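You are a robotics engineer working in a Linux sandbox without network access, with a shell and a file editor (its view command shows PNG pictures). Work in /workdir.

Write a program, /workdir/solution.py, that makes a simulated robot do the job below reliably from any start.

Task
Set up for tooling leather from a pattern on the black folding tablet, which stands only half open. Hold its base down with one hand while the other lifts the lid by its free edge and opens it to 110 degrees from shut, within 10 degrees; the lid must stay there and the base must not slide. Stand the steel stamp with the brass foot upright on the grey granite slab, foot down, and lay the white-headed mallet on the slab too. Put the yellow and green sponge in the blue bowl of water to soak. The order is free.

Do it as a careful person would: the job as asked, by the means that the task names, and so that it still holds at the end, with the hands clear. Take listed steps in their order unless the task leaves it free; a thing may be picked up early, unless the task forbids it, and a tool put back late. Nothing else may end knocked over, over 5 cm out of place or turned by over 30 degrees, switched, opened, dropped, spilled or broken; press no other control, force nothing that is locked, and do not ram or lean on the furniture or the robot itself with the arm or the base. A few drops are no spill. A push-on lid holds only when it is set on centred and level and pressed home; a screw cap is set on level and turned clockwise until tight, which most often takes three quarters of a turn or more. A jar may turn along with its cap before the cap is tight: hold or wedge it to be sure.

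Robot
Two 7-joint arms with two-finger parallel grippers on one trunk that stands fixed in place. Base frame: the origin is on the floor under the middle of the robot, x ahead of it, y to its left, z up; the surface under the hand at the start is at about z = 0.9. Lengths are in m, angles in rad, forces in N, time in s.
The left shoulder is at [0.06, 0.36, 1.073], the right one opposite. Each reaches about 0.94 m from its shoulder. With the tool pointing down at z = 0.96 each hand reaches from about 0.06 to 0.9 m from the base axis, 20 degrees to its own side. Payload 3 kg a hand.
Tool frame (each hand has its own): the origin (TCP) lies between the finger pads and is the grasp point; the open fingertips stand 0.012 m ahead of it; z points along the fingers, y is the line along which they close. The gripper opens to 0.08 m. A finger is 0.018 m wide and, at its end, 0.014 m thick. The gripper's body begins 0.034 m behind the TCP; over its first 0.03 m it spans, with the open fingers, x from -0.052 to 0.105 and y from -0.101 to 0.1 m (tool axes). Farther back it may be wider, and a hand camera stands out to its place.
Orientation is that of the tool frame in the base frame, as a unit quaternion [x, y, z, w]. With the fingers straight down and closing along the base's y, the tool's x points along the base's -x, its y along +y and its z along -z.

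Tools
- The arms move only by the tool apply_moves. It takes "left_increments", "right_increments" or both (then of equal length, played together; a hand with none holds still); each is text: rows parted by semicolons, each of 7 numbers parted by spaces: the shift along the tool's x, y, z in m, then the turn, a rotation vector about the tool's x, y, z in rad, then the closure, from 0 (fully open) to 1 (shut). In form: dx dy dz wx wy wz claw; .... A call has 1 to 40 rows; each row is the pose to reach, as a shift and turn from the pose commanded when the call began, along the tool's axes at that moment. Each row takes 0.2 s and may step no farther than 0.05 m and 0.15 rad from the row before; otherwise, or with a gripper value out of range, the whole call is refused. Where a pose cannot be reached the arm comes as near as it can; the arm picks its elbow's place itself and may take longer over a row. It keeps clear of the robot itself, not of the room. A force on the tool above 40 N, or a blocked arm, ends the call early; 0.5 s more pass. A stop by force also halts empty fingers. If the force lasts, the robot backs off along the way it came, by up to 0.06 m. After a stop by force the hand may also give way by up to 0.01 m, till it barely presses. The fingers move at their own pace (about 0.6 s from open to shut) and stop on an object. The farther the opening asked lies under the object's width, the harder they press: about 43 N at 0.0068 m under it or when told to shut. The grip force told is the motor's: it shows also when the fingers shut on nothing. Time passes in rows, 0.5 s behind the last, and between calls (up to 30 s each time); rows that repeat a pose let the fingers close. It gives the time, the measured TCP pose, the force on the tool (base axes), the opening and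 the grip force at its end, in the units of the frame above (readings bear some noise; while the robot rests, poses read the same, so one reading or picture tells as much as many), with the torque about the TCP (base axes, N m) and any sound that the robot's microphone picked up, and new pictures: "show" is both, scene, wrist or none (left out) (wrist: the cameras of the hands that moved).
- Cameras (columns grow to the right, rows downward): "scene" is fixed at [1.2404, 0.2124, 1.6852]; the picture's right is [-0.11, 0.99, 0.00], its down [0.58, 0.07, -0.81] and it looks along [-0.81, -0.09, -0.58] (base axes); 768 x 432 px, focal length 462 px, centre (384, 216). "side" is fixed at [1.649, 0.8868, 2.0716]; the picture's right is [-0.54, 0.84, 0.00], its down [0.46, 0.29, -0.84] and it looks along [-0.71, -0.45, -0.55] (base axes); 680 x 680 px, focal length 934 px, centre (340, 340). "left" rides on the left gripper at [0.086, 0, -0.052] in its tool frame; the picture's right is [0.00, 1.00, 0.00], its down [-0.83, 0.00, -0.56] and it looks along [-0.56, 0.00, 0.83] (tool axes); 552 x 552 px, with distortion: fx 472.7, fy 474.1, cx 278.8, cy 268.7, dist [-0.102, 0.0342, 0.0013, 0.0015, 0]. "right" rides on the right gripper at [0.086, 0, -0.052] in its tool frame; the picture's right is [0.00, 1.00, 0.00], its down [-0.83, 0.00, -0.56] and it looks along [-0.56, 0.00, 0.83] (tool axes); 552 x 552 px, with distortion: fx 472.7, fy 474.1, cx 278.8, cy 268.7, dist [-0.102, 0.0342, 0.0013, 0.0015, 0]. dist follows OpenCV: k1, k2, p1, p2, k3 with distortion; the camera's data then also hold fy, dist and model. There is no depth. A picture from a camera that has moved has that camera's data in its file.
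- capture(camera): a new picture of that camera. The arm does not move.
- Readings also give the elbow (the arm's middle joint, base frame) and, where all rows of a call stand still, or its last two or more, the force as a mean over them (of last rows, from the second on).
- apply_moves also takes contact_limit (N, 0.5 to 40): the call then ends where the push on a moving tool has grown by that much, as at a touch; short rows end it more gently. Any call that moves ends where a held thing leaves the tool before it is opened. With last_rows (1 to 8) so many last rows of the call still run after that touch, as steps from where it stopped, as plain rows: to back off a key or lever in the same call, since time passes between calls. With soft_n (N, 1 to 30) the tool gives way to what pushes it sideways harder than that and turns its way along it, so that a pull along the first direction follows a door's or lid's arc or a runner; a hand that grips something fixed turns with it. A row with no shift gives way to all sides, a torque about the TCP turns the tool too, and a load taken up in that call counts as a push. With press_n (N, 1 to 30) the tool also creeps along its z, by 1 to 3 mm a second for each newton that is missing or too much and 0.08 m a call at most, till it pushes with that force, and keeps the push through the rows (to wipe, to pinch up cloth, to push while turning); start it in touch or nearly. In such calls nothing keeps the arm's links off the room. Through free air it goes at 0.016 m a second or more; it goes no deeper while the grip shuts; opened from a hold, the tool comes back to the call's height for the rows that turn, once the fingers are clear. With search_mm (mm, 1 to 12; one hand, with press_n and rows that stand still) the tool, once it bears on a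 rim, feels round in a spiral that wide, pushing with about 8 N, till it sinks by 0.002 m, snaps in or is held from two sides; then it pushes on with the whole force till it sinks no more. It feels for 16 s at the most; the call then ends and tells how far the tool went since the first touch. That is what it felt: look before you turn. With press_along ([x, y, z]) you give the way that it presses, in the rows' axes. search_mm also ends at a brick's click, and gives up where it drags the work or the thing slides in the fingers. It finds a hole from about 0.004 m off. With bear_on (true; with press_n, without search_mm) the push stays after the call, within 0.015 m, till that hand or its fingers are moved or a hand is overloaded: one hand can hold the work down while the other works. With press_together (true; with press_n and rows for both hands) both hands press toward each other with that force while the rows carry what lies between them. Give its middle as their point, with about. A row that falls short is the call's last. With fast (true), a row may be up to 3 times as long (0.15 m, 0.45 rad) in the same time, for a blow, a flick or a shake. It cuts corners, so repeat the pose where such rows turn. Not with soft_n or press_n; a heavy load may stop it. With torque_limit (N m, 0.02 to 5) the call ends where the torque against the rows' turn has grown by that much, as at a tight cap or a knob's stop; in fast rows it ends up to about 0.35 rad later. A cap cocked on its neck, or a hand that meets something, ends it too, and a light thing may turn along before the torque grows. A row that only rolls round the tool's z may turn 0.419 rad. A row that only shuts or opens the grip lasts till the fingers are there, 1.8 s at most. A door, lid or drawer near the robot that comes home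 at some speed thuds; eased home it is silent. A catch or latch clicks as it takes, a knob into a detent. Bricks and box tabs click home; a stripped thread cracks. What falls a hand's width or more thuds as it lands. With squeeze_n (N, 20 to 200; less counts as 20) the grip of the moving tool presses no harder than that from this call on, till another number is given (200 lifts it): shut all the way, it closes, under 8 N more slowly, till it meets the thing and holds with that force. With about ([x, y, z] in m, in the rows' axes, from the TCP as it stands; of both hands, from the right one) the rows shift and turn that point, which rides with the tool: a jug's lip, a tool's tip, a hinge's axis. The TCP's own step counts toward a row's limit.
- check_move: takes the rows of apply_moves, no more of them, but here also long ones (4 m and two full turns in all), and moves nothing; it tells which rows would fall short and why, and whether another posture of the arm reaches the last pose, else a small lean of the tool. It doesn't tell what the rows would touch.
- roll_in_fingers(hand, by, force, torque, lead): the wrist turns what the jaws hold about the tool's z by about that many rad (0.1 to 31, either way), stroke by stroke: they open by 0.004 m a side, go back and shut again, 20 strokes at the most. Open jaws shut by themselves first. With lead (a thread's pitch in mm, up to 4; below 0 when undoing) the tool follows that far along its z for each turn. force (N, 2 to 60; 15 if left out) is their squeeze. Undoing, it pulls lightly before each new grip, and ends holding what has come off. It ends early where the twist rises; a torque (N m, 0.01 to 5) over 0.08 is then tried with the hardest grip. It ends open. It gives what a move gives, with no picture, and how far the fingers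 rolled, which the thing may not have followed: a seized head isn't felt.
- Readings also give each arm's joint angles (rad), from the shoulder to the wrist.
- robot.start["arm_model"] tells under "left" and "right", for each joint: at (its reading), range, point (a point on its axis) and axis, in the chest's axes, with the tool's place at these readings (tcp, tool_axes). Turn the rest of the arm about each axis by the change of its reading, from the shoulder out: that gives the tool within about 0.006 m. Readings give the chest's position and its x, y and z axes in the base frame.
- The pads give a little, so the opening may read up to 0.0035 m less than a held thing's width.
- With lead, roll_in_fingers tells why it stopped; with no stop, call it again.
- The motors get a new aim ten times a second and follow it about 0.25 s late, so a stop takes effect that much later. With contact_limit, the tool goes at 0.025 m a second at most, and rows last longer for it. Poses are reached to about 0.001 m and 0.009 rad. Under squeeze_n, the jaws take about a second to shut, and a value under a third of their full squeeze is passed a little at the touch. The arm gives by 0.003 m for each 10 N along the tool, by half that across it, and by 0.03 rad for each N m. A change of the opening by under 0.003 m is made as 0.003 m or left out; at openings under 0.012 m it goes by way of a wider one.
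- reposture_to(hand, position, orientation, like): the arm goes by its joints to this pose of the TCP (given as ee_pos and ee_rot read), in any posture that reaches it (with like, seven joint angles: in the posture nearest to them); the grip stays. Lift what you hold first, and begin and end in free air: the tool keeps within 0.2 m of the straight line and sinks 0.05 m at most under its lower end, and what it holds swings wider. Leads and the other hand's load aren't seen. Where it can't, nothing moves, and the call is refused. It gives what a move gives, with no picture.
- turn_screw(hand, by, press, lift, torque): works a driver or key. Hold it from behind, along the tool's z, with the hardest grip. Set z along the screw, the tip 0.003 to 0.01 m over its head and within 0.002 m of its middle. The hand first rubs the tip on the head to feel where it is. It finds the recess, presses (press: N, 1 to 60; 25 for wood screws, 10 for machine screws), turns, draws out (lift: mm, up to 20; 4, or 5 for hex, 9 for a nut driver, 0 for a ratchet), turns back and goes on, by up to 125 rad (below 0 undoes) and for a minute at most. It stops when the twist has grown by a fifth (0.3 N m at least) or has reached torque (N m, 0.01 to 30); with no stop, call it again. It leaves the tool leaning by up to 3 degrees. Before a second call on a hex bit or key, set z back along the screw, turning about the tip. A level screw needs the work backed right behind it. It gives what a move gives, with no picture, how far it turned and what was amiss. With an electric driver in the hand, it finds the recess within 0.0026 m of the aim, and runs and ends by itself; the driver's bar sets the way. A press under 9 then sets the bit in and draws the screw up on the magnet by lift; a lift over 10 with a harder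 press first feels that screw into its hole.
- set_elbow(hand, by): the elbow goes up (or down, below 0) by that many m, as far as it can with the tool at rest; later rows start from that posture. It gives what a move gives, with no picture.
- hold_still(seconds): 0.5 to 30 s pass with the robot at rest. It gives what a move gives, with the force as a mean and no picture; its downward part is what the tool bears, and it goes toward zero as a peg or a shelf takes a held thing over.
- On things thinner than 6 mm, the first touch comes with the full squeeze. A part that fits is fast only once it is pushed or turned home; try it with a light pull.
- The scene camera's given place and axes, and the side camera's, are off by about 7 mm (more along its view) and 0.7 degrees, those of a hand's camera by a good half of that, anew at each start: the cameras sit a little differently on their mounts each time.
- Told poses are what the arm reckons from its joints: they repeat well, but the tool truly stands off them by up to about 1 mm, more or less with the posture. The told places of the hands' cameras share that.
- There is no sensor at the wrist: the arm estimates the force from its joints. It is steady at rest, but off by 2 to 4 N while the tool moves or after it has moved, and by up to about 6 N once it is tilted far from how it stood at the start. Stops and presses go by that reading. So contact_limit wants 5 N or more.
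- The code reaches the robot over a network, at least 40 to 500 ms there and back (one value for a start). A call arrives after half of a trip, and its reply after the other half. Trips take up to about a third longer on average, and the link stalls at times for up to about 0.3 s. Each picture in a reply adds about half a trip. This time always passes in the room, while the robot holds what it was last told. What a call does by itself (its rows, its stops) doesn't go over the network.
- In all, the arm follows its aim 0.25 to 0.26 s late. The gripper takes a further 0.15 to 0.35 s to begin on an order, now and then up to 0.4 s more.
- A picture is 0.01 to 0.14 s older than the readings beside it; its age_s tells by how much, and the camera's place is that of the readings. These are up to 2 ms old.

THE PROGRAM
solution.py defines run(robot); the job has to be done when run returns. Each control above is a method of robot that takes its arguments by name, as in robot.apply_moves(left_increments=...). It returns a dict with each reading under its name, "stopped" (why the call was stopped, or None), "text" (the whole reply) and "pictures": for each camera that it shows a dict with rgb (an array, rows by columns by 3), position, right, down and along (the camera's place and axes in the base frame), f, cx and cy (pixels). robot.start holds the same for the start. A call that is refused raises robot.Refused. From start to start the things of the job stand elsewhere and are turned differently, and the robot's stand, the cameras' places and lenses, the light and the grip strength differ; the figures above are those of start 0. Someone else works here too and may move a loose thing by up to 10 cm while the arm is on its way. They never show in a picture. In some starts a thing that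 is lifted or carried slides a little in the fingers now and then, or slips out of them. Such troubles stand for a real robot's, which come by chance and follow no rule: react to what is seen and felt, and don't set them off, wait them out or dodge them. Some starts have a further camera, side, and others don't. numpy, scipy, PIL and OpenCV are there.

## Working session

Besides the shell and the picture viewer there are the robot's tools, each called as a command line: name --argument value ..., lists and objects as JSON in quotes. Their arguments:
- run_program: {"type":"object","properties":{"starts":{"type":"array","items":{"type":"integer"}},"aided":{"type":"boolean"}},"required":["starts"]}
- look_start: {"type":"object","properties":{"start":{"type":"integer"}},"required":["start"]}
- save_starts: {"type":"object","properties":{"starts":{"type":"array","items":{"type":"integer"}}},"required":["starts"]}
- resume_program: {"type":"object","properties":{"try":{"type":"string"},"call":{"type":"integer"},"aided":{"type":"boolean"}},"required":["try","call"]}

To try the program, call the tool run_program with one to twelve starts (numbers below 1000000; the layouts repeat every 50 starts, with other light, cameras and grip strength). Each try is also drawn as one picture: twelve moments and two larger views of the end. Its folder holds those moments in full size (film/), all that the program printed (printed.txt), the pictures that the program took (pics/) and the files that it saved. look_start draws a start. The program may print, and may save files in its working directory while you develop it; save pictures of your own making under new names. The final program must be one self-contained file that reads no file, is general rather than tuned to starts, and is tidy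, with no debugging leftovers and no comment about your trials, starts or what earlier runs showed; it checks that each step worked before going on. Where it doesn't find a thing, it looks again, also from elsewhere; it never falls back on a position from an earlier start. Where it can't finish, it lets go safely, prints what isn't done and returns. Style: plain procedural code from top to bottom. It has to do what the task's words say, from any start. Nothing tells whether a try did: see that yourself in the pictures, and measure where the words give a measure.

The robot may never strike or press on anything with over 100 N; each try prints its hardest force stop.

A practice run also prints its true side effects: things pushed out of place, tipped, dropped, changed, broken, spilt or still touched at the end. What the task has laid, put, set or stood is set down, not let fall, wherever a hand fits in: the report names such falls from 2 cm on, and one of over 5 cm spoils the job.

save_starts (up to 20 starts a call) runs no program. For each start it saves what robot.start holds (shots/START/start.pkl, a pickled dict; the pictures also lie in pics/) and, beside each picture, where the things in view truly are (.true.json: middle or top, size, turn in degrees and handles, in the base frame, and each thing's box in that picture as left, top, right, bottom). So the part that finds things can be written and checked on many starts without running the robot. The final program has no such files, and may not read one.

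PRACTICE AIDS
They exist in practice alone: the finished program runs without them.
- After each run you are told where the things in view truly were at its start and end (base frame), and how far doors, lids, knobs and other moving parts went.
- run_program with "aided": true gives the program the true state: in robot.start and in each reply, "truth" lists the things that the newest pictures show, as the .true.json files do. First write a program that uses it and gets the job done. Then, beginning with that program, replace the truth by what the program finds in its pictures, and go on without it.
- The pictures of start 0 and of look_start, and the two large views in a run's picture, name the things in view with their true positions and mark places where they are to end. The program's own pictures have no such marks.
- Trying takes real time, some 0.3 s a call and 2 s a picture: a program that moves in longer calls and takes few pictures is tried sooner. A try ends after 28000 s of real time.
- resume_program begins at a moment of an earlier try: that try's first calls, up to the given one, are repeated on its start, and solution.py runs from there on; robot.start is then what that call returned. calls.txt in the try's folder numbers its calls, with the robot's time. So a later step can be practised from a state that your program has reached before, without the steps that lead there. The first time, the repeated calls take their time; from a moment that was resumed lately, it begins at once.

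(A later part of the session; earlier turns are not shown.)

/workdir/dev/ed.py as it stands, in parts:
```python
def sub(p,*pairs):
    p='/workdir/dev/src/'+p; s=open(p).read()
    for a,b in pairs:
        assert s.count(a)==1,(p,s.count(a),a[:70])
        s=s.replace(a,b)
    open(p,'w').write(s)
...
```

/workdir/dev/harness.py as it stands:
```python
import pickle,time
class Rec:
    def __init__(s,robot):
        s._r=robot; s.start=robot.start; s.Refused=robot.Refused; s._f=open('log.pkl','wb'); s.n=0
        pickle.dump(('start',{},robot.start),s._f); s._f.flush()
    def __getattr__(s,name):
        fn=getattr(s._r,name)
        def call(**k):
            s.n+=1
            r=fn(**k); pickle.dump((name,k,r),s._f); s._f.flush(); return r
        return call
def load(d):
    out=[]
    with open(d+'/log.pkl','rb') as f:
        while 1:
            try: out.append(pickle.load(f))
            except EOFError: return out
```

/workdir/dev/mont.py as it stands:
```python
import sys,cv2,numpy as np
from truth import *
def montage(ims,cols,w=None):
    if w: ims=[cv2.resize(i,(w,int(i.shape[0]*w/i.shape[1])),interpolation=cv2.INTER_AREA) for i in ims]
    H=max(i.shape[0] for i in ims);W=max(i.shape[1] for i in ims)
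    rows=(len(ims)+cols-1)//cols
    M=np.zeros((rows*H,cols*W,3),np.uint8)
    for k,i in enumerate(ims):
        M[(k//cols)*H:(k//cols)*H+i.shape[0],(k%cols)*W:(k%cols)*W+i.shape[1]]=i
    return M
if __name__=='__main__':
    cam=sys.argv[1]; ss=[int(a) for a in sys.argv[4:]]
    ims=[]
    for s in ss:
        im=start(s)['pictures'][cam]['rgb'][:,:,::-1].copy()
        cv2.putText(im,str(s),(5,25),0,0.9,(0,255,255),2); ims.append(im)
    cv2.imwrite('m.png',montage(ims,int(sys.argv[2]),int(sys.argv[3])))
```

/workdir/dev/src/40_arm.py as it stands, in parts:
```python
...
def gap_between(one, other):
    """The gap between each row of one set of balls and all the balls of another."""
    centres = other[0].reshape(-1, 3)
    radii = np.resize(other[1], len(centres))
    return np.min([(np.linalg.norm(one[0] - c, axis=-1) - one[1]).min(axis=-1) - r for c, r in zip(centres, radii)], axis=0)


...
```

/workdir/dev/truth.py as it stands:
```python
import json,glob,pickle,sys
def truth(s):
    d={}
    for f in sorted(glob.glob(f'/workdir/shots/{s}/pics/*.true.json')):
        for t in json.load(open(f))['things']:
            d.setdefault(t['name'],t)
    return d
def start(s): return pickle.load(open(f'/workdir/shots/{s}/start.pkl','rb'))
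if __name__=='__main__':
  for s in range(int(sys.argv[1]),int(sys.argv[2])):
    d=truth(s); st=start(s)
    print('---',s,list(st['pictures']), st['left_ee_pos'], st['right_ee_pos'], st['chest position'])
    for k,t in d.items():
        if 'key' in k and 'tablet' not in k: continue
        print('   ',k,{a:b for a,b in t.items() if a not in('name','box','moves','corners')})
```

```bash
cd /workdir/dev; cat src/60_carry.py
```

```text
# ---------------------------------------------------------------- picking and placing

GRIP_OPENING = {"mallet": 0.05, "stamp": 0.05, "sponge": FULL_OPENING}
SQUEEZE = {"mallet": 200, "stamp": 25, "sponge": 20}
HELD_WIDTH = {"mallet": (0.012, 0.03), "stamp": (0.009, 0.021), "sponge": (0.01, 0.07)}
FIRST_OPENING = {"mallet": 0.04, "stamp": 0.022, "sponge": 0.074}
FIRST_LIFT = 0.025
EASY_COST = 5                               # no other way is sought for a step that costs less than this
STAMP_HEIGHT = 0.099
PALM = 0.034                                # how far behind the TCP the gripper's body begins


def tool_frames(point, closing, pitches, rolls=(0,)):
    """Tool poses at a point whose fingers close along a direction, both ways round, leaning by degrees."""
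    level, across = frame(point), level_across(closing)
    level[:3, :3] = np.stack([across, closing, np.cross(across, closing)], axis=1)
    return [level @ frame(turn=Z * flip) @ frame(turn=X * np.radians(roll)) @ frame(turn=Y * np.radians(pitch))
            for flip in (0, np.pi) for pitch in pitches for roll in rolls]


def grasps(thing):
    """Tool poses that take hold of a thing as it lies, and what speaks against each."""
    pose = thing["pose"]
    centre, (long, wide, tall) = pose[:3, 3], pose[:3, :3].T
    if thing["name"] == "mallet":
        poses = [tool for along in (0.043, 0.058, 0.075) for tool in
                 tool_frames(centre + along * long + 0.002 * Z, wide, (-18, -9, 0, 9, 18), (-20, -10, 0, 10, 20))]
        extra = 25 * (np.linalg.norm(np.array(poses)[:, :3, 3] - centre, axis=1) - 0.043)
    elif thing["name"] == "sponge":
        half = SPONGE_HALF[2] if abs(tall[2]) > 0.4 else SPONGE_HALF[1]
        poses = tool_frames(centre + (half - 0.003) * Z, level_across(long), np.arange(-24, 25, 8), (-8, 0, 8))
        extra = 12 * np.abs(np.array(poses)[:, 2, 1])
    elif tall[2] > 0.7:
        poses, extra = [tool for yaw in np.radians(np.arange(0, 180, 15)) for tool in
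                        tool_frames(centre + 0.073 * tall, frame(turn=Z * yaw)[:3, 0], (-24, -12, 0, 12, 24))], 0
    else:
        poses = [tool for along in (0.07, 0.05, 0.03) for tool in
                 tool_frames(centre + along * tall + 0.006 * Z, level_across(tall), np.arange(-40, 41, 10), (-6, 0, 6))]
        extra = 20 * (0.07 - np.linalg.norm(np.array(poses)[:, :3, 3] - centre, axis=1)) + 5 * np.abs(np.array(poses)[:, 2, 1])
    return np.array(poses), extra + np.zeros(len(poses))


def hull_points(name):
    """Points all over a thing's sides, in its own frame."""
    return np.concatenate([place(piece["pose"], share * piece["points"][:24:2] + (1 - share) * piece["points"][24::2])
                           for piece in PARTS[name] for share in np.linspace(0, 1, 2 + int(piece["half"][2] / 0.015))])


def resting_poses(rest, spots, yaws):
    return np.array([frame(spot, Z * yaw) @ rest for spot in spots for yaw in yaws])


def room_around(cell, name, poses, support):
    """The gap between a thing, if it stood at each pose, and its neighbours."""
    points = place(poses, hull_points(name))
    gap = gap_to_clutter(cell, points)
    for other, thing in cell["things"].items():
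        if other not in (name, support):
            gap = np.minimum(gap, distance_to(thing, points))
    return gap.min(axis=1)


def slab_margin(cell, name, poses):
    """How far within the slab's edges a thing bears on it."""
    bearing = {"mallet": [[0, -0.045, 0], [0, 0.045, 0], [0.21, 0, 0]], "stamp": [[0, 0, 0]]}[name]
    local = place(np.linalg.inv(cell["things"]["slab"]["pose"]) @ poses, np.array(bearing, float))
    return (SLAB_HALF - np.abs(local[..., :2])).min(axis=(-1, -2))


def goal_poses(cell, name):
    """Poses in which a thing is where it belongs, and what speaks against each."""
    base = cell["things"][GOAL[name]]["pose"]
    turns = heading(base) + np.radians(np.arange(0, 360, 30))
    if name == "sponge":
        # Level, it would hang on the bowl's wall just above the water, so one end is dipped.
        roll = np.arctan2(*cell["things"][name]["pose"][2, 1:3])
        dipped = frame(turn=Y * 0.26 * abs(np.cos(roll))) @ frame(turn=X * roll)
        return resting_poses(dipped, [(*base[:2, 3], SPONGE_AFLOAT)], turns), np.zeros(len(turns))
    if name == "mallet":
        spots = [(x, y) for x in (-0.103, 0.103) for y in (-0.04, -0.02, 0, 0.02, 0.04)]
        turns = heading(base) + np.radians([-20, -10, 0, 10, 20, 160, 170, 180, 190, 200])
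    else:
        spots = [(x, y) for x in np.linspace(-0.1, 0.1, 5) for y in (-0.065, 0, 0.065)]
    poses = resting_poses(RESTS[name][0], place(base, np.array([[x, y, SLAB_TOP - TABLE_Z] for x, y in spots])), turns)
    room, margin = room_around(cell, name, poses, "slab"), slab_margin(cell, name, poses)
    costs = 2 * ramp(room, 0.07, 0.0) ** 2 + ramp(margin, 0.04, 0.0) ** 2
    if name == "mallet":
        # The mallet keeps to one side, if it can to the side from which the stamp does not come.
        middle = place(poses, np.array([[0.1, 0, 0]]))[:, 0] - base[:3, 3]
        stamp = cell["things"].get("stamp", {"pose": frame()})["pose"][:3, 3] - base[:3, 3]
        costs += 8 * middle @ stamp / np.linalg.norm(stamp) - 10 * np.abs(middle @ base[:3, 1])
    keep = (room > 0.015) & (margin > 0.012)
    return poses[keep], costs[keep]


def relay_poses(cell, name, rest, count, haste=1):
    """The best poses on bare table that both hands may reach, and what speaks against each."""
    spots = map_points(0.03, TABLE_Z).reshape(-1, 3)
    reach = np.max([np.linalg.norm((spots - arm["points"][0])[:, :2], axis=1) for arm in cell["arms"].values()], axis=0)
    poses = resting_poses(rest, spots[reach < 0.78], np.radians(np.arange(0, 360, 30)))
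    bare = ndimage.distance_transform_edt(ndimage.binary_closing(cell["clutter"]["bare"], np.ones((3, 3)))) * CLUTTER_CELL
    room = np.minimum(room_around(cell, name, poses, None),
                      read_map(bare, place(poses, hull_points(name))).min(axis=1))
    first, second = (np.linalg.norm(poses[:, :3, 3] - cell["things"][end]["pose"][:3, 3], axis=1) for end in (name, GOAL[name]))
    costs = 2 * ramp(room, 0.06, 0.0) ** 2 + haste * first + second + 3 * np.abs(poses[:, 1, 3])
    keep = best_few(np.where(room > 0.012, costs, np.inf), count)
    return poses[keep], costs[keep]


def best_few(costs, count):
    order = np.argsort(costs)[:count]
    return order[np.isfinite(costs[order])]


def pick_costs(cell, hand, name, tools):
    aims = aims_for(cell, hand, tools)
    paths = np.stack([backed(aims, 0.08), aims, raised(aims, 0.06)], axis=1)
    touched = ("bowl",) if is_over(cell, tools[0, :3, 3], "bowl") else ()
    return rehearse(cell, hand, paths, GRIP_OPENING[name], touched=touched)[0] + 2 * np.sum(aims[:, 3:5] ** 2, axis=1)


def put_costs(cell, hand, name, tools):
    aims = aims_for(cell, hand, tools)
    paths = np.stack([raised(aims, 0.06), aims, backed(aims, 0.06)], axis=1)
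    costs = rehearse(cell, hand, paths, GRIP_OPENING[name], held=name, touched=("bowl",))[0]
    return costs + np.sum(aims[:, 3:5] ** 2, axis=1)


def least_put_cost(cell, hand, name, targets, grasp):
    poses, costs = targets
    return (costs + put_costs(cell, hand, name, poses @ grasp)).min()


def least_leans(poses, options):
    """For each grasp, the least that the fingers lean from straight down with the thing at one of the poses."""
    return np.arccos(np.clip(-poses[:, 2, :3] @ options[:, :3, 2].T, -1, 1)).min(axis=0)


def held_aims(cell, poses):
    """The aims that bring the held thing to poses."""
    return aims_for(cell, cell["held"]["hand"], poses @ np.linalg.inv(cell["held"]["seat"]))


def carry_costs(cell, paths, load):
    """What speaks against carrying a load (points in the tool frame) along each path.

    A path is the better the less of it leads over other things, onto which the load could fall.
    """
    hand, name = cell["held"]["hand"], cell["held"]["name"]
    costs = rehearse(cell, hand, paths, GRIP_OPENING[name], held=name, room=0.04, under_way=True)[0]
    points = place(aim_poses(in_steps(paths, 0.025, 0.15)), load)
    gaps = gap_to_things(cell, points, (name,)).min(axis=2)
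    costs += 2 * crowding(gaps, 0.03) + 2 * crowding(gap_to_clutter(cell, points).min(axis=2), 0.03)
    under = points.mean(axis=2) * [1, 1, 0] + Z * (TABLE_Z + 0.005)
    risk = np.min([distance_to(thing, under) for other, thing in cell["things"].items()
                   if other not in (name, "slab", GOAL[name])] + [gap_to_clutter(cell, under)], axis=0)
    off_table = read_map(cell["clutter"]["bare"].astype(float), under) < 0.5
    costs += 3 * np.mean(ramp(risk, 0.06, 0.0), axis=1) + 2 * np.mean(off_table, axis=1)
    costs += np.linalg.norm(np.diff(paths[..., :3], axis=1), axis=2).sum(axis=1)
    return np.where(keeps(gaps, 0.004, True), costs, np.inf)


def carry_route(cell, goal):
    """A low and clear way for the held thing from where it is to a little above an aim: cost and aims."""
    start = aim_now(cell, cell["held"]["hand"])
    arrival = 0.07 if is_over(cell, goal, "bowl") else 0.035
    along = goal[:2] - start[:2]
    aside = np.array([-along[1], along[0], 0, 0, 0, 0]) / (np.linalg.norm(along) + 1e-6)
    load = place(cell["held"]["seat"], hull_points(cell["held"]["name"]))
    ground = start[2] - place(aim_poses(start), load)[:, 2].min() + TABLE_Z
    swerves = np.array([-0.2, -0.1, -0.04, 0, 0.04, 0.1, 0.2])
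    best = (np.inf, None)
    for lift in (0.035, 0.07, 0.13, 0.2, 0.29):
        height = ground + lift
        paths = np.array([[raised(start, max(height - start[2], 0)), start + 0.25 * (goal - start) + first * aside,
                           start + 0.65 * (goal - start) + second * aside, raised(goal, max(height - goal[2], arrival))]
                          for first in swerves for second in swerves])
        paths[:, 1:3, 2] = height, max(height, goal[2] + arrival - 0.02)
        if 8 * lift < best[0]:
            costs = carry_costs(cell, paths, load) + 8 * lift
            best = min(best, (costs.min(), paths[np.argmin(costs)]), key=lambda route: route[0])
    return best


def plan_carry(cell, targets, count=3):
    """The best of a few ways to carry the held thing to one of the targets: cost, aims and target."""
    hand, name = cell["held"]["hand"], cell["held"]["name"]
    poses, costs = targets
    routes = []
    if len(poses):
        aims = held_aims(cell, poses)
        costs = costs + put_costs(cell, hand, name, aim_poses(aims)) + 0.15 * np.abs(aims[:, 5] - aim_now(cell, hand)[5])
        for k in best_few(costs, 3 * count):
            if len(routes) < count:
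                cost, route = carry_route(cell, aims[k])
                routes += [(cost / 2 + costs[k], route, poses[k])] if np.isfinite(cost) else []
    return min(routes, key=lambda route: route[0], default=(np.inf, None, None))


def as_if_lifted(cell, hand, name, grasp):
    """The cell as it would be with a thing just lifted."""
    aim = aims_for(cell, hand, cell["things"][name]["pose"] @ grasp)
    path = np.array([backed(aim, 0.08), aim, raised(aim, FIRST_LIFT)])
    tool = aim_poses(path[-1])
    reading = {hand + "_joint angles": rehearse(cell, hand, path[None], GRIP_OPENING[name])[1][0, -1],
               hand + "_ee_pos": tool[:3, 3], hand + "_ee_rot": Rotation.from_matrix(tool[:3, :3]).as_quat()}
    return dict(cell, reading={**cell["reading"], **reading}, held={"hand": hand, "name": name, "seat": np.linalg.inv(grasp)})


def plan_transfer(cell, hand, name, targets):
    """The cheapest grasp with which a hand can bring a thing to one of the targets: cost and grasp."""
    if not len(targets[0]):
        return np.inf, None
    tools, costs = grasps(cell["things"][name])
    costs = costs + pick_costs(cell, hand, name, tools)
    options = np.linalg.inv(cell["things"][name]["pose"]) @ tools
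    ranks = costs + least_leans(targets[0], options) ** 2
    flips = np.sign(tools[:, :3, 1] @ tools[0, :3, 1])
    chosen = [k for flip in (-1, 1) for k in best_few(np.where(flips == flip, ranks, np.inf), 5)]
    costs, options = costs[chosen], options[chosen]
    bounds = costs + [least_put_cost(cell, hand, name, targets, grasp) for grasp in options]
    best = (np.inf, None)
    for k in best_few(bounds, 4):
        if bounds[k] + 1 < best[0]:
            total = costs[k] + plan_carry(as_if_lifted(cell, hand, name, options[k]), targets, 1)[0]
            best = min(best, (total, options[k]), key=lambda plan: plan[0])
    return best


def relay_targets(cell, name):
    """Poses on the table, upright or as it lies, from which the hand nearest to its goal can take a thing on."""
    receiver, goals = nearest_hand(cell, GOAL[name]), goal_poses(cell, name)
    away = dict(cell, things={other: thing for other, thing in cell["things"].items() if other != name})
    targets = []
    for rest in RESTS[name][:rest_of(cell["things"][name]) + 1] if len(goals[0]) else ():
        poses, costs = relay_poses(cell, name, rest, 600)
        tools, extra = grasps({"name": name, "pose": rest})
        options = np.linalg.inv(rest) @ tools
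        options = options[best_few(extra + 2 * least_leans(rest[None], options) ** 2 + least_leans(goals[0], options) ** 2, 8)]
        onward = np.array([least_put_cost(cell, receiver, name, goals, grasp) for grasp in options])
        if len(poses) and np.isfinite(onward).any():
            costs = costs + np.min([onward[k] + pick_costs(away, receiver, name, poses @ options[k])
                                    for k in best_few(onward, 3)], axis=0)
            targets += [(poses[k], costs[k]) for k in best_few(costs, 100)]
    return np.array([pose for pose, _ in targets]), np.array([cost for _, cost in targets])


def choose_transfer(cell, name):
    """Which hand takes a thing, how, and whether to the table for a new grip: cost, hand, grasp, relay."""
    goals = goal_poses(cell, name)
    plans = [(*plan_transfer(cell, hand, name, goals), hand, False) for hand in HANDS]
    if min(plan[0] for plan in plans) > EASY_COST:
        targets = relay_targets(cell, name)
        for hand in HANDS:
            cost, grasp = plan_transfer(cell, hand, name, targets)
            plans.append((cost + 1.5 + 3 * cell["relays"][name], grasp, hand, True))
    cost, grasp, hand, relay = min(plans, key=lambda plan: plan[0])
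    return cost, hand, grasp, relay


def holds(cell, hand, name):
    low, high = HELD_WIDTH[name]
    return low < cell["reading"][hand + "_gripper_width"] < high and cell["reading"][hand + "_grip_force"] > 2


def close_on(cell, hand, name, seat):
    """Close the fingers as suits a thing.  Tells whether they hold it; if not, they open again."""
    opening = 2 * np.abs(seat[1, :3]) @ SPONGE_HALF - 0.026 if name == "sponge" else 0.0
    set_opening(cell, hand, opening, squeeze_n=SQUEEZE[name])
    cell["reading"] = cell["robot"].hold_still(seconds=0.6)
    if holds(cell, hand, name):
        return True
    set_opening(cell, hand, GRIP_OPENING[name])
    return False


def pick(cell, hand, name, grasp):
    """Close in on a thing, looking on the way, and grip it."""
    planned = cell["things"][name]
    cell["opening"][hand] = GRIP_OPENING[name]
    travel(cell, hand, backed(aims_for(cell, hand, planned["pose"] @ grasp), 0.08))
    for height in (0.04, 0.0):
        if not confirm(cell, [look(cell, hand)], name) or shift_of(cell["things"][name], planned) > 0.015:
            raise RuntimeError(f"the {name} is no longer where it was")
        follow(cell, hand, [backed(aims_for(cell, hand, cell["things"][name]["pose"] @ grasp), height)], 0.2,
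               contact_limit=10)
    seat = np.linalg.inv(grasp)
    if not close_on(cell, hand, name, seat):
        raise RuntimeError(f"the fingers missed the {name}")
    seen, score = seen_in_hand(look(cell, hand), cell["things"][name], seat)
    cell["held"] = {"hand": hand, "name": name, "seat": seat, "seen": seen, "score": score}


def seen_in_hand(view, thing, seat):
    """A held thing's pose in the tool frame as the picture shows it, and the score of that fit."""
    freedom = view["tool"], np.array([0.01, 0.001, 0.01, 0, 0 if thing["name"] == "sponge" else 0.15, 0, 0])
    fit = refine([view], dict(thing, pose=view["tool"] @ seat), freedom, (0.012, 0.008, 0.005, 0.003, 0.002, 0.002))
    return np.linalg.inv(view["tool"]) @ fit["pose"], fit["score"]


def still_held(cell):
    """Keep track of the held thing's place; if it has left the fingers, that is where to look for it."""
    hand, name, seat = (cell["held"][key] for key in ("hand", "name", "seat"))
    cell["things"][name] = dict(cell["things"][name], pose=tool_pose(cell["reading"], hand) @ seat)
    if not holds(cell, hand, name):
        cell["held"] = None
        cell["fallen"].add(name)
        cell["things"][name] = settled(cell, name)
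        raise RuntimeError(f"the {name} slipped from the fingers")


def look_in_hand(cell):
    """Follow any sliding of the thing between the fingers.  Gives the view with the thing masked out."""
    held = cell["held"]
    view = look(cell, held["hand"])
    seen, score = seen_in_hand(view, cell["things"][held["name"]], held["seen"])
    if score > 0.6 * held["score"]:
        held["seat"], held["seen"] = seen @ np.linalg.inv(held["seen"]) @ held["seat"], seen
    still_held(cell)
    return dict(view, valid=past_things(view, {held["name"]: cell["things"][held["name"]]}))


def move_held(cell, aims, pace):
    """Move the held thing through aims, going on after a stop for its slipping if it is still held after all."""
    hand = cell["held"]["hand"]
    rows = path_poses([aim_now(cell, hand), *aims], pace)
    for _ in range(3):
        stopped = play(cell, {hand: rows})
        still_held(cell)
        if not stopped:
            return
        if "left the tool" not in stopped:
            break
        rows = rows[np.argmin([miss_of(cell, hand, row) for row in rows]):]
    raise RuntimeError(f"the {cell['held']['name']} could not be carried: {stopped}")


def carry(cell, targets):
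    """Carry the held thing to a little above the best of the targets, and give that target."""
    cost, route, target = plan_carry(cell, targets)
    if not np.isfinite(cost):
        raise RuntimeError(f"there is no clear way for the {cell['held']['name']}")
    move_held(cell, route, 0.55)
    return target


def set_down(cell, target):
    """Lower the held thing onto the target until it bears and let go; again, should it cling to a finger."""
    hand, name = cell["held"]["hand"], cell["held"]["name"]
    for _ in range(3):
        aim = held_aims(cell, target)
        move_held(cell, [raised(aim, aim_now(cell, hand)[2] - aim[2]), raised(aim, 0.02)], 0.25)
        touched = feel_down(cell, hand, aim[2], 0.004 if name == "sponge" else 0.02)
        still_held(cell)
        if not touched and name != "sponge":
            cell["doubts"].add(GOAL[name])
            raise RuntimeError(f"nothing was felt under the {name}")
        if let_go(cell):
            cell["fallen"].discard(name)
            return
        look_in_hand(cell)
    raise RuntimeError(f"the {name} clings to the fingers")


def let_go(cell):
    """Open the hand, draw it back and feel between the fingers.  Tells whether the thing stayed behind."""
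    hand, name, seat = (cell["held"][key] for key in ("hand", "name", "seat"))
    thing = cell["things"][name] = settled(cell, name)
    set_opening(cell, hand, FIRST_OPENING[name])
    start = aim_now(cell, hand)
    if name == "stamp" and thing["pose"][2, 2] > 0.9:
        # Sliding down the shaft until the palm is just over the cap unhooks the cap from the pads.
        depth = start[2] + PALM - thing["pose"][2, 3] - STAMP_HEIGHT - 0.002
        play(cell, {hand: aim_poses(raised(start, -np.linspace(0, np.clip(depth, 0, 0.02), 6)))})
    else:
        follow(cell, hand, [backed(start, 0.01)], 0.1)
    set_opening(cell, hand, GRIP_OPENING[name])
    follow(cell, hand, [backed(start, 0.06)], 0.25)
    if not close_on(cell, hand, name, seat):
        cell["held"] = None
    return cell["held"] is None


def transfer(cell, name, plan):
    """Bring a thing to its goal, or to a place on the table where it can be gripped anew."""
    hand, grasp, relay = plan
    pick(cell, hand, name, grasp)
    move_held(cell, [raised(aim_now(cell, hand), FIRST_LIFT)], 0.2)
    look_in_hand(cell)
    relay = relay or not np.isfinite(plan_carry(cell, goal_poses(cell, name), 2)[0])
    cell["relays"][name] += relay
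    target = carry(cell, relay_targets(cell, name) if relay else goal_poses(cell, name))
    view = look_in_hand(cell)
    if name == "sponge" and not relay:
        if not confirm(cell, [view], "bowl"):
            find_again(cell, "bowl", OTHER[hand])
            target = carry(cell, goal_poses(cell, name))
        target[:2, 3] = cell["things"]["bowl"]["pose"][:2, 3]
    set_down(cell, target)
    if not confirm(cell, [look(cell, hand)], name):
        find_again(cell, name, hand)


def put_aside(cell):
    """Set the held thing down on the nearest free spot, or failing that where it is."""
    hand, name = cell["held"]["hand"], cell["held"]["name"]
    try:
        set_down(cell, carry(cell, relay_poses(cell, name, RESTS[name][rest_of(cell["things"][name])], 200, haste=10)))
    except RuntimeError:
        if cell["held"]:
            feel_down(cell, hand, TABLE_Z + 0.015, 0.0)
            let_go(cell)
```

```bash
cd /workdir/dev; cat src/70_tablet.py src/80_job.py; cat footer.py build.sh
```

```text
# ---------------------------------------------------------------- the tablet

LID_GOAL = np.radians(110)
LID_OPENING = 0.05
PALM_REST = np.array([0.089, 0.104, 0.012])


def lid_grasps():
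    """Tool poses on the lid's free edge, in the lid's frame, and what speaks against each."""
    options = [(along, flip, lean) for along in (-0.08, -0.04, 0, 0.04, 0.08) for flip in (0, np.pi)
               for lean in np.radians([-18, -9, 0, 9, 18])]
    square = frame(turn=-Y * np.pi / 2) @ frame(turn=Z * np.pi / 2)
    poses = [frame((LID_LENGTH - 0.007, along, 0), Z * lean) @ square @ frame(turn=Z * flip) for along, flip, lean in options]
    return np.array(poses), np.array([120 * along ** 2 + 3 * lean ** 2 for along, _, lean in options])


def palm_presses():
    """Tool poses with the shut fingertips on a bare corner of the palm rest, in the tablet's frame."""
    poses, costs = [], []
    for side in (-1, 1):
        leans = [(0, 0)] + [(tilt, toward) for tilt in np.radians([15, 30]) for toward in np.radians([-45, 0, 45, 90, 135])]
        for tilt, toward in leans:
            outward = np.array([np.cos(toward), side * np.sin(toward), 0])
            for yaw in np.radians(np.arange(0, 360, 30)):
                pose = aim_poses(np.array([0, 0, 0, *(tilt * np.cross(Z, outward))[:2], yaw]))
                tips = place(pose, np.array([[x, y, 0.012] for x in (-0.008, 0.008) for y in (-0.012, 0.012)]))
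                low = tips[np.argmin(tips[:, 2])] if tilt else tips.mean(axis=0)
                pose[:3, 3] = PALM_REST * [1, side, 1] - [*(low + tips.mean(axis=0))[:2] / 2, low[2]]
                poses.append(pose)
                costs.append(6 * tilt ** 2)
    return np.array(poses), np.array(costs)


def with_lid(cell, angle):
    return dict(cell, things={**cell["things"], "tablet": dict(cell["things"]["tablet"], lid=angle)})


def plan_opening(cell):
    """A way to open the lid (another one after trouble): cost, the lid's hand, its grasp, the other hand's press."""
    tablet = cell["things"]["tablet"]
    grips, grip_costs = lid_grasps()
    presses, press_costs = palm_presses()
    plans = []
    for hand in HANDS:
        holder = OTHER[hand]
        aims = aims_for(cell, holder, tablet["pose"] @ presses)
        holding, trail = rehearse(cell, holder, np.stack([backed(aims, 0.07), aims], axis=1), 0.0,
                                  touched=("tablet",))
        holding += press_costs
        stances = best_few(holding, 120)
        if not len(stances):
            continue
        holder_bulk = arm_bulk(cell["arms"][holder], trail[stances, -1])
        lifting, swept = grip_costs.copy(), []
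        for angle in np.linspace(tablet["lid"], LID_GOAL + 0.04, 4):
            aims = aims_for(cell, hand, tablet["pose"] @ lid_frame(angle) @ grips)
            costs, trail = rehearse(with_lid(cell, angle), hand, np.stack([backed(aims, 0.06), aims], axis=1),
                                    LID_OPENING)
            lifting += costs / 2
            swept += [trail[:, 0], trail[:, -1]]
        swept = np.stack(swept, axis=1)
        lifting[np.abs(np.diff(swept, axis=1)).max(axis=(1, 2)) > 1.5] = np.inf
        for k in best_few(lifting, 25):
            gap = gap_between(holder_bulk, arm_bulk(cell["arms"][hand], swept[k]))
            costs = np.where(gap > 0.02, lifting[k] + holding[stances] + 4 * ramp(gap, 0.09, 0.0) ** 2, np.inf)
            plans.append((costs.min(), hand, grips[k], presses[stances[np.argmin(costs)]]))
    plans = sorted((plan for plan in plans if np.isfinite(plan[0])), key=lambda plan: plan[0])
    return plans[min(cell["troubles"]["tablet"] ** 2, len(plans) - 1)] if plans else (np.inf,)


def hold_base(cell, holder, press):
    """Set the shut fingertips on the palm rest and keep pressing."""
    aim = aims_for(cell, holder, cell["things"]["tablet"]["pose"] @ press)
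    follow(cell, holder, [raised(aim, 0.012)], 0.25)
    if not feel_down(cell, holder, aim[2], 0.008):
        raise RuntimeError("the tablet's base was not felt")
    tool = tool_pose(cell["reading"], holder)
    play(cell, {holder: np.array([tool] * 8)}, press_n=25, press_along=(-tool[2, :3]).round(4).tolist(), bear_on=True)


def swing_lid(cell, hand, grip):
    """Pinch the lid's free edge and lead it round the hinge."""
    tablet = cell["things"]["tablet"]
    follow(cell, hand, [aims_for(cell, hand, tablet["pose"] @ lid_frame(tablet["lid"]) @ grip)], 0.2, contact_limit=10)
    set_opening(cell, hand, 0.0, squeeze_n=20)
    cell["reading"] = cell["robot"].hold_still(seconds=0.6)
    if not 0.003 < cell["reading"][hand + "_gripper_width"] < 0.02:
        raise RuntimeError("the fingers missed the lid")
    on_lid = np.linalg.inv(tablet["pose"] @ lid_frame(tablet["lid"])) @ tool_pose(cell["reading"], hand)
    angles = np.linspace(tablet["lid"], LID_GOAL, int(abs(LID_GOAL - tablet["lid"]) / 0.03) + 2)[1:]
    stopped = play(cell, {hand: np.array([tablet["pose"] @ lid_frame(angle) @ on_lid for angle in angles])})
    edge = place(np.linalg.inv(tablet["pose"]), tool_pose(cell["reading"], hand)[None, :3, 3])[0] - HINGE
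    tablet["lid"] = np.arctan2(edge[2], edge[0])
    if stopped:
        raise RuntimeError(f"the lid did not swing freely: {stopped}")


def open_lid(cell, plan):
    """Hold the base down with one hand and swing the lid open with the other."""
    hand, grip, press = plan
    holder = OTHER[hand]
    planned = cell["things"]["tablet"]
    cell["opening"].update({holder: 0.0, hand: LID_OPENING})
    travel(cell, holder, backed(aims_for(cell, holder, planned["pose"] @ press), 0.07))
    travel(cell, hand, backed(aims_for(cell, hand, planned["pose"] @ lid_frame(planned["lid"]) @ grip), 0.06))
    views = [look(cell, each) for each in HANDS]
    leeway = 0.009 + 0.003 * cell["troubles"]["tablet"]
    if not confirm(cell, views, "tablet") or shift_of(cell["things"]["tablet"], planned) > leeway:
        raise RuntimeError("the tablet is no longer where it was")
    cell["things"]["tablet"] = planned      # the pictures from above tell its place better than these
    hold_base(cell, holder, press)
    try:
        swing_lid(cell, hand, grip)
    finally:
        set_opening(cell, hand, LID_OPENING)
        follow(cell, hand, [backed(aim_now(cell, hand), 0.06)], 0.4)
        # The pressing fingers go straight up first, or they would drag the base along.
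        follow(cell, holder, [raised(aim_now(cell, holder), 0.02)], 0.1)
    follow(cell, holder, [backed(aim_now(cell, holder), 0.045)], 0.4)
    if not confirm(cell, [look(cell, each) for each in HANDS], "tablet"):
        raise RuntimeError("the lid did not stay")


# ---------------------------------------------------------------- the job

STEPS = {"mallet": "the mallet is not on the slab", "stamp": "the stamp does not stand on the slab",
         "sponge": "the sponge is not in the bowl", "tablet": "the tablet is not open to 110 degrees"}
MOST_TROUBLES = 6
MOST_TURNS = 35


def is_known(cell, name):
    return name in cell["things"] and GOAL.get(name, name) in cell["things"]


def is_done(cell, name):
    if not is_known(cell, name) or {name, GOAL.get(name)} & cell["doubts"]:
        return False
    thing = cell["things"][name]
    pose = thing["pose"]
    if name == "tablet":
        return abs(thing["lid"] - LID_GOAL) < np.radians(5)
    if name in cell["fallen"]:
        return False
    if name == "sponge":
        return thing.get("wet", False) and is_over(cell, pose[:3, 3], "bowl")
    on_slab = slab_margin(cell, name, pose) > 0.005 and pose[2, 3] > SLAB_TOP - 0.01
    return on_slab and (name == "mallet" or pose[2, 2] > 0.95)


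def next_step(cell):
    """The first step still to do that has room enough, or else the least cramped: its name and plan."""
    best = (np.inf, None, None)
    for name in STEPS:
        is_open = is_known(cell, name) and not is_done(cell, name) and cell["troubles"][name] < MOST_TROUBLES
        if is_open and best[0] > 2 * EASY_COST:
            cost, *plan = plan_opening(cell) if name == "tablet" else choose_transfer(cell, name)
            best = min(best, (cost, name, plan), key=lambda step: step[0])
    return best[1:]


def get_clear(cell):
    """Set down whatever is held, draw the hands back from what is near them and park them."""
    if cell["held"]:
        put_aside(cell)
    by_height = sorted(HANDS, key=lambda hand: -aim_now(cell, hand)[2])
    for hand in by_height:
        if gap_to_things(cell, aim_now(cell, hand)[:3]) < 0.04:
            follow(cell, hand, [backed(aim_now(cell, hand), 0.06)], 0.3)
    for hand in by_height:
        park(cell, hand)


def inspect(cell):
    """Look at every thing afresh; any that is not where it was is in doubt."""
    views = overview(cell)
    for name in PARTS:
        if name not in cell["things"]:
            find_in(cell, views, name)
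        elif not confirm(cell, views, name):
            cell["doubts"].add(name)


def run(robot):
    cell = {"robot": robot, "reading": robot.start, "cameras": None, "things": {}, "held": None,
            "doubts": set(), "fallen": set(), "arms": {hand: read_arm(robot.start, hand) for hand in HANDS},
            "opening": dict.fromkeys(HANDS, FULL_OPENING),
            "relays": dict.fromkeys(GOAL, 0), "troubles": dict.fromkeys([*PARTS, None], 0)}
    survey(cell)
    inspected = False
    for turn in range(MOST_TURNS + 3 if cell["things"] else 0):
        name = None
        try:
            get_clear(cell)
            if turn >= MOST_TURNS:
                break
            doubts = [name for name in PARTS if name in cell["doubts"] and cell["troubles"][name] < MOST_TROUBLES]
            if doubts:
                name = doubts[0]
                find_again(cell, name, nearest_hand(cell, name))
                cell["doubts"].remove(name)
                continue
            name, plan = next_step(cell)
            if name is None and inspected:
                break
            inspected = name is None
            if name is None:
                inspect(cell)
            elif name == "tablet":
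                open_lid(cell, plan)
            else:
                transfer(cell, name, plan)
        except (RuntimeError, robot.Refused) as trouble:
            print(trouble)
            cell["troubles"][name] += 1
            cell["doubts"] |= {name} - {None}
    for name, complaint in STEPS.items():
        if not is_done(cell, name):
            print("Not done:", complaint)


# ===== DEV FOOTER =====
import sys as _sys, time as _time, pickle as _pickle, traceback as _tb
_sys.path.insert(0, '/workdir/dev')
from harness import Rec as _Rec
_log = None
_cell = {}
def _say(*a):
    print(*a, file=_log, flush=True)
def _fmt(v):
    if isinstance(v, np.ndarray):
        if v.shape == (4, 4): return 'P%s%s' % (v[:3, 3].round(4).tolist(), Rotation.from_matrix(v[:3, :3]).as_rotvec(degrees=True).round(1).tolist())
        return str(v.round(3).tolist()) if v.size <= 7 else 'A%s' % (v.shape,)
        if 'robot' in v: return ''
        if 'name' in v: return '<%s %.2f %s%s>' % (v['name'], v.get('score', -1), _fmt(v['pose']) if 'pose' in v else '', ' L%.1f' % np.degrees(v['lid']) if 'lid' in v else '')
        return '{..}'
    if isinstance(v, (list, tuple)): return '[' + ','.join(_fmt(x) for x in v[:4]) + ']'
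    if isinstance(v, float): return '%.4f' % v
    return str(v)
_depth = [0]
def _wrap(name):
    fn = globals()[name]
    def w(*a, **k):
        if a and isinstance(a[0], dict) and 'robot' in a[0]: _cell['c'] = a[0]
        c = _cell.get('c'); pad = '  ' * _depth[0]
        if name in _BIG: _say(pad + '>%s #%s t=%s' % (name, c['robot'].n, c['reading'].get('time')), *[_fmt(x) for x in a])
        _depth[0] += 1; t = _time.process_time()
        try:
            r = fn(*a, **k)
        except Exception as e:
            _say(pad + '!%s %r' % (name, e)); raise
        finally:
            _depth[0] -= 1
        extra = ''
        if name in ('feel_down', 'set_opening', 'follow'):
            h = a[1]; R = c['reading']; extra = '%s %s F%s w%s g%s' % (h[0], R[h + '_ee_pos'], R[h + '_wrist_force'], R[h + '_gripper_width'], R[h + '_grip_force'])
        if name == 'refine' and _depth[0] and _inq[0]: return r
        if name not in _BIG or name == 'carry': _say(pad + '<%s #%s' % (name, c['robot'].n if c else ''), _fmt(r) if name not in ('look_in_hand',) else '', extra, ('cpu %.1f' % (_time.process_time() - t)) if _time.process_time() - t > 2 else '')
        return r
    if name == 'search':
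        def w2(*a, **k):
            _inq[0] = True
            try: return w(*a, **k)
            finally: _inq[0] = False
        globals()[name] = w2
    else: globals()[name] = w
_inq = [False]
_BIG = [n for n in ('survey', 'transfer', 'pick', 'carry', 'set_down', 'open_lid', 'find_again', 'look_in_hand', 'travel', 'get_clear', 'inspect', 'put_aside', 'hold_base', 'swing_lid', 'let_go') if n in globals()]
for _n in _BIG + [n for n in ('search', 'refine', 'choose_transfer', 'feel_down', 'set_opening', 'follow', 'plan_opening', 'seen_in_hand', 'sponge_soaks', 'close_on') if n in globals()]: _wrap(_n)
# practice only: let go of a thing on purpose in mid-carry, to exercise the recovery
import json as _json, os as _os
_inj = _json.load(open('/workdir/dev/inject.json')).get(_os.getcwd().split('start')[-1])
_move_held = move_held
def move_held(cell, aims, pace):
    global _inj
    if not (_inj and pace == 0.55 and cell['held']['name'] == _inj[0]): return _move_held(cell, aims, pace)
    hand = cell['held']['hand']; poses = path_poses([aim_now(cell, hand), *aims], pace); k = max(int(len(poses) * _inj[1]), 5); _inj = None
    if k > 20: play(cell, {hand: poses[:k - 12]}); poses = poses[k - 12:]; k = 12
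    rows = row_text(cell, hand, poses[:k + 3]).split(';'); wide = 1 - (cell['reading'][hand + '_gripper_width'] + 0.03) / 0.08
    cell['reading'] = cell['robot'].apply_moves(**{hand + '_increments': ';'.join(r if i < k - 1 else r.rsplit(' ', 1)[0] + ' %.3f' % max(wide, 0) for i, r in enumerate(rows))})
    set_opening(cell, hand, cell['opening'][hand]); _say('INJECTED slip'); still_held(cell)
_pick, _open_lid = pick, open_lid
_next_step = next_step
def next_step(cell):
    # practice only: believe a thing to be elsewhere, as if someone had moved it
    global _inj
    if _inj and _inj[0] == 'shift':
        for nm, dx, dy, turn in _inj[1:]:
            p = cell['things'][nm]['pose']; q = frame(p[:3, 3] + [dx, dy, 0], Z * turn) @ frame(-p[:3, 3]) @ p
            cell['things'][nm] = dict(cell['things'][nm], pose=q)
        _inj = None; _say('INJECTED shift')
    return _next_step(cell)
_run = run
def run(robot):
    global _log
    _log = open('trace.txt', 'w')
    r = _Rec(robot)
    try:
        _run(r)
    except Exception:
        _say(_tb.format_exc()); print(_tb.format_exc()[-300:])
    finally:
        import resource; _say('rss MB', resource.getrusage(0).ru_maxrss // 1024, 'cpu', _time.process_time())
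        c = _cell.get('c')
        if c: _pickle.dump({k: v for k, v in c.items() if k != 'robot'}, open('cell.pkl', 'wb'))
#!/bin/bash
cd /workdir/dev
if [ "$1" = final ]; then python - <<'P'
import glob
open('/workdir/solution.py','w').write(''.join(open(f).read() for f in sorted(glob.glob('/workdir/dev/src/*.py'))).rstrip()+'\n')
P
else cat src/*.py footer.py > ../solution.py; fi
cd ..; python -c "import solution"
```

```bash
cd /workdir/dev; cat calls.py; python calls.py 21:32 178 218 sponge | cut -c1-220 | head -70
```

```text
# calls.py RUN:START from to : raw calls, compact
from show import *
L=load(rundir(sys.argv[1]))
for n in range(int(sys.argv[2]),min(int(sys.argv[3])+1,len(L))):
    nm,k,r=L[n]
    if nm=='capture': print(n,'cap',k['camera'],[(t['name'][:14],t.get('centre'),t.get('tilt')) for t in r.get('truth',[]) if t['name'] in [NM[x] for x in sys.argv[4:]]]); continue
    hs=[h for h in HANDS if h+'_increments' in k or k.get('hand')==h]
    print(n,nm[:5],r['time'],{a:(b.count(';')+1 if 'incr' in a else b) for a,b in k.items() if a not in('position','orientation','like')},*['%s F%s w%s g%s q%s'%(r[h+'_ee_pos'],r[h+'_wrist_force'],r[h+'_gripper_width'],r[h+'_grip_force'],np.round(r[h+'_joint angles'],2).tolist()) for h in hs],(r['stopped'] or '')[:70])
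178 repos 339.6 {'hand': 'right'} [0.3804, -0.52, 1.3001] F[0.7, -1.0, -1.6] w0.0374 g0.0 q[0.08, -0.63, -0.35, 2.03, -0.2, 1.71, -0.23] 
179 apply 342.3 {'left_increments': 8} [0.3565, 0.3319, 1.2503] F[0.2, 0.5, 1.1] w0.08 g0.1 q[0.16, -0.8, -0.04, 2.31, -0.03, 1.63, 0.04] 
180 hold_ 343.4 {'seconds': 0.5} 
181 cap left [('casing sponge', [0.476, 0.32, 0.944], None)]
182 apply 346.8 {'left_increments': 13} [0.406, 0.2214, 1.2494] F[0.6, 0.8, -0.3] w0.08 g0.0 q[-0.08, -0.61, 0.32, 2.16, 0.18, 1.57, 1.13] 
183 hold_ 347.8 {'seconds': 0.5} 
184 cap left [('casing sponge', [0.476, 0.32, 0.944], None)]
185 apply 351.0 {'left_increments': 12} [0.416, 0.3322, 1.2499] F[-1.5, -0.6, -0.1] w0.08 g0.0 q[0.12, -0.62, -0.03, 2.2, -0.02, 1.56, -0.07] 
186 apply 353.9 {'left_increments': 11} [0.4262, 0.4288, 1.25] F[-1.3, -0.7, 0.7] w0.08 g0.1 q[0.31, -0.62, -0.35, 2.16, -0.2, 1.57, -1.12] 
187 hold_ 355.0 {'seconds': 0.5} 
188 cap left [('casing sponge', [0.476, 0.32, 0.944], None)]
189 apply 359.7 {'left_increments': 14} [0.3794, 0.5203, 1.301] F[0.6, -1.2, -0.4] w0.08 g0.0 q[-0.03, -0.61, -0.28, 2.04, -0.16, 1.7, -0.29] 
190 apply 364.2 {'left_increments': 13} [0.4875, 0.3361, 1.0318] F[-0.1, -0.8, 0.0] w0.08 g0.1 q[-0.05, -0.22, 0.02, 2.4, 0.25, 1.14, 0.81] 
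191 hold_ 365.2 {'seconds': 0.5} 
192 cap left [('casing sponge', [0.476, 0.32, 0.944], None)]
193 apply 367.6 {'left_increments': 7, 'contact_limit': 10} [0.4809, 0.328, 0.993] F[-0.6, -0.4, 0.1] w0.08 g0.0 q[-0.04, -0.18, 0.03, 2.47, 0.28, 1.03, 0.81] 
194 hold_ 368.7 {'seconds': 0.5} 
195 cap left [('casing sponge', [0.476, 0.32, 0.944], None)]
196 apply 371.2 {'left_increments': 7, 'contact_limit': 10} [0.4751, 0.3192, 0.9565] F[-0.2, 1.5, 3.0] w0.0796 g0.0 q[-0.02, -0.14, 0.04, 2.53, 0.31, 0.92, 0.8] 
197 apply 373.1 {'left_increments': 3, 'squeeze_n': 20} [0.4751, 0.3188, 0.9556] F[0.2, 0.0, 0.0] w0.0351 g7.6 q[-0.02, -0.13, 0.04, 2.52, 0.3, 0.93, 0.79] stopped in row 2 (left hand): the held thing left the tool; the 
198 hold_ 374.3 {'seconds': 0.6} 
199 hold_ 375.3 {'seconds': 0.5} 
200 cap left [('casing sponge', [0.476, 0.32, 0.941], None)]
201 apply 377.6 {'left_increments': 4} [0.4747, 0.3188, 0.9805] F[-0.7, -0.8, -2.1] w0.0423 g6.2 q[-0.03, -0.18, 0.04, 2.5, 0.29, 1.0, 0.81] 
202 hold_ 378.7 {'seconds': 0.5} 
203 cap left [('casing sponge', [0.475, 0.32, 0.966], None)]
204 apply 383.8 {'left_increments': 12} [0.4727, 0.3254, 1.0823] F[0.4, -0.5, -0.4] w0.043 g5.7 q[-0.06, -0.4, 0.12, 2.45, 0.1, 1.12, 1.06] 
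205 hold_ 384.9 {'seconds': 0.5} 
206 cap left [('casing sponge', [0.475, 0.329, 1.068], None)]
207 apply 388.6 {'left_increments': 15} [0.4734, 0.3242, 0.9745] F[-0.4, 0.9, 0.2] w0.043 g5.0 q[-0.06, -0.25, 0.14, 2.61, 0.1, 0.79, 1.06] 
208 apply 391.8 {'left_increments': 13, 'contact_limit': 6} [0.4732, 0.3237, 0.9505] F[-0.7, -0.9, 1.4] w0.043 g5.1 q[-0.06, -0.2, 0.14, 2.64, 0.1, 0.72, 1.06] 
209 apply 393.3 {'left_increments': 3} [0.4734, 0.3245, 0.9498] F[-0.4, -0.8, 0.3] w0.074 g0.2 q[-0.06, -0.2, 0.14, 2.64, 0.1, 0.72, 1.06] 
210 apply 394.7 {'left_increments': 4} [0.473, 0.3247, 0.9596] F[-0.9, -0.1, -1.1] w0.074 g0.1 q[-0.06, -0.22, 0.14, 2.63, 0.1, 0.75, 1.05] 
211 apply 396.1 {'left_increments': 3} [0.473, 0.3247, 0.9597] F[-0.9, -0.1, -1.1] w0.08 g0.1 q[-0.06, -0.22, 0.14, 2.63, 0.1, 0.75, 1.05] 
212 apply 398.1 {'left_increments': 7} [0.4744, 0.3266, 1.0101] F[-1.8, -0.7, 0.2] w0.08 g0.1 q[-0.07, -0.31, 0.13, 2.57, 0.1, 0.9, 1.05] 
213 apply 400.5 {'left_increments': 3, 'squeeze_n': 20} [0.4744, 0.3266, 1.0101] F[-1.9, -0.7, 0.1] w0.042 g0.1 q[-0.07, -0.31, 0.13, 2.57, 0.1, 0.9, 1.05] 
214 hold_ 401.6 {'seconds': 0.6} 
215 apply 403.2 {'left_increments': 3} [0.4744, 0.3266, 1.0101] F[-1.8, -0.7, 0.1] w0.08 g0.1 q[-0.07, -0.31, 0.13, 2.57, 0.1, 0.9, 1.05] 
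216 hold_ 404.3 {'seconds': 0.5} 
217 cap left [('casing sponge', [0.475, 0.327, 0.941], None)]
218 apply 407.7 {'left_increments': 13} [0.3803, 0.519, 1.3007] F[-1.5, 0.0, -0.4] w0.08 g0.1 q[-0.01, -0.61, -0.29, 2.03, -0.17, 1.7, -0.27] 
```

```bash
cd /workdir/dev; echo '{}' > inject.json; ./build.sh final; cd ..; awk 'length>120{print FILENAME": "FNR": "length}' dev/src/*.py; python - <<'P'
import re,ast
s=open('solution.py').read()
t=ast.parse(s)
names=[]
for n in t.body:
    if isinstance(n,ast.FunctionDef): names.append(n.name)
    elif isinstance(n,ast.Assign):
        for x in ast.walk(n.targets[0]):
            if isinstance(x,ast.Name): names.append(x.id)
for n in names:
    c=len(re.findall(r'\b'+n+r'\b',s))
    if c<2: print('unused',n)
P
python -m pyflakes solution.py 2>&1 | head; cat dev/t1.py | head -40; python -c "import numpy; print(numpy.__version__)"
```

```text
dev/src/40_arm.py: 73: 124
dev/src/50_moves.py: 172: 122
dev/src/50_moves.py: 254: 129
dev/src/60_carry.py: 39: 127
dev/src/60_carry.py: 101: 122
dev/src/60_carry.py: 104: 128
dev/src/60_carry.py: 192: 121
dev/src/60_carry.py: 207: 126
dev/src/60_carry.py: 239: 127
dev/src/70_tablet.py: 13: 126
dev/src/70_tablet.py: 21: 124
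python3.13: No module named pyflakes
from lib import *
for s in SS:
    V,cams=survey_views('../runs/005_start%d'%s); t=time.time(); d=truth(s)
    T={n:search(V,[as_at_first(n)],{}) for n in PARTS}
    print(s,*[err(T[n],true_thing(n,d)) for n in T],round(time.time()-t))
    if s==28: cv2.imwrite('m.png',montage([draw(V[k],T.values()) for k in (3,4,5,7,8,11)],3))
2.3.5
```

```bash
cd /workdir/dev; cat ed.py; cat lib.py | head -60; python - <<'P'
from ed import *
sub('40_arm.py','''    return np.min([(np.linalg.norm(one[0] - c, axis=-1) - one[1]).min(axis=-1) - r for c, r in zip(centres, radii)], axis=0)
''','''    return np.min([(np.linalg.norm(one[0] - centre, axis=-1) - one[1]).min(axis=-1) - radius
                   for centre, radius in zip(centres, radii)], axis=0)
''')
P
git -C /workdir status 2>&1 | head -1
```

```text
def sub(p,*pairs):
    p='/workdir/dev/src/'+p; s=open(p).read()
    for a,b in pairs:
        assert s.count(a)==1,(p,s.count(a),a[:70])
        s=s.replace(a,b)
    open(p,'w').write(s)
def between(p,a,b,new):
    p='/workdir/dev/src/'+p; s=open(p).read()
    i=s.index(a); j=s.index(b,i) if b else len(s)
    open(p,'w').write(s[:i]+new+s[j:])
import glob,sys
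_src=''.join(open(f).read() for f in sorted(glob.glob('/workdir/dev/src/*.py')))
open('/workdir/dev/built.py','w').write(_src)
from built import *
from harness import load
from truth import truth,start
from mont import montage
import time,pickle,os
np.set_printoptions(precision=4,suppress=True,linewidth=170)
NM={'tablet':'keyboard tablet','slab':'granite tooling slab','bowl':'casing bowl','sponge':'casing sponge','mallet':'tooling mallet','stamp':'rosette stamp'}
SS=(0,2,3,4,10,15,17,24,27,28,33,43)
def true_thing(name,d):
    t=d[NM[name]]; c=np.array(t.get('centre') or t['top'])*[1,1,0]+[0,0,0.9]
    if name=='sponge':
        k=np.array(t['corners']); e=k[1]-k[0]; 
        if np.linalg.norm(e[:2])<0.075: e=k[2]-k[1]
        yaw=np.arctan2(e[1],e[0])
    else: yaw=np.radians(t['yaw'])
    if name=='tablet':
        l=d['tablet lid']; return {'name':name,'pose':frame(c,Z*(yaw+np.pi/2)),'lid':np.radians(l['now'])}
    if name=='mallet': c=c+0.1073*np.array([np.cos(yaw),np.sin(yaw),0]); yaw+=np.pi
    return {'name':name,'pose':frame(c,Z*yaw)@RESTS[name][0]}
def err(th,tr):
    per={'slab':180,'sponge':180,'bowl':1e-6,'stamp':1e-6}.get(th['name'],360)
    d=(th['pose'][:3,3]-tr['pose'][:3,3])*1000; a=(np.degrees(heading(th['pose'])-heading(tr['pose']))+per/2)%per-per/2
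    return '%s %.2f(%+.1f %+.1f'%(th['name'][:3],th['score'],d[0],d[1])+(' %+.1f'%a if per>1 else '')+(' L%.1f'%np.degrees(th['lid']) if 'lid' in th else '')+')'
def survey_views(d,n=7):
    L=load(d)[:n]; V=[told_view(r,h) for _,_,r in L for h in HANDS if h in r.get('pictures',{})]
    f=d+'/cams.pkl'
    if not os.path.exists(f): pickle.dump(calibrate(V),open(f,'wb'))
    cams=pickle.load(open(f,'rb'))
    return [finish_view(v,cams[v['hand']]) for v in V],cams
def draw(v,things,colour=None):
    im=v['rgb'][:,:,::-1].copy() if colour is None else cv2.cvtColor((match(colour,v['tones'])*255).astype(np.uint8),cv2.COLOR_GRAY2BGR)
    im[cv2.morphologyEx(v['valid'],cv2.MORPH_GRADIENT,np.ones((2,2)))>0]=(255,0,255)
    for t in things:
        if 'pose' in t:
            for k,_,s,p,n in outline(v,t):
                for q in p: cv2.circle(im,tuple(np.round(q*8).astype(int)),8,(0,255,0) if colour is None else (0,0,255),-1,cv2.LINE_AA,3)
    return im
bash: line 156: git: command not foundTraceback (most recent call last):
  File "<stdin>", line 2, in <module>
  File "/workdir/dev/ed.py", line 3, in sub
    for a,b in pairs:
        ^^^
ValueError: too many values to unpack (expected 2)
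```

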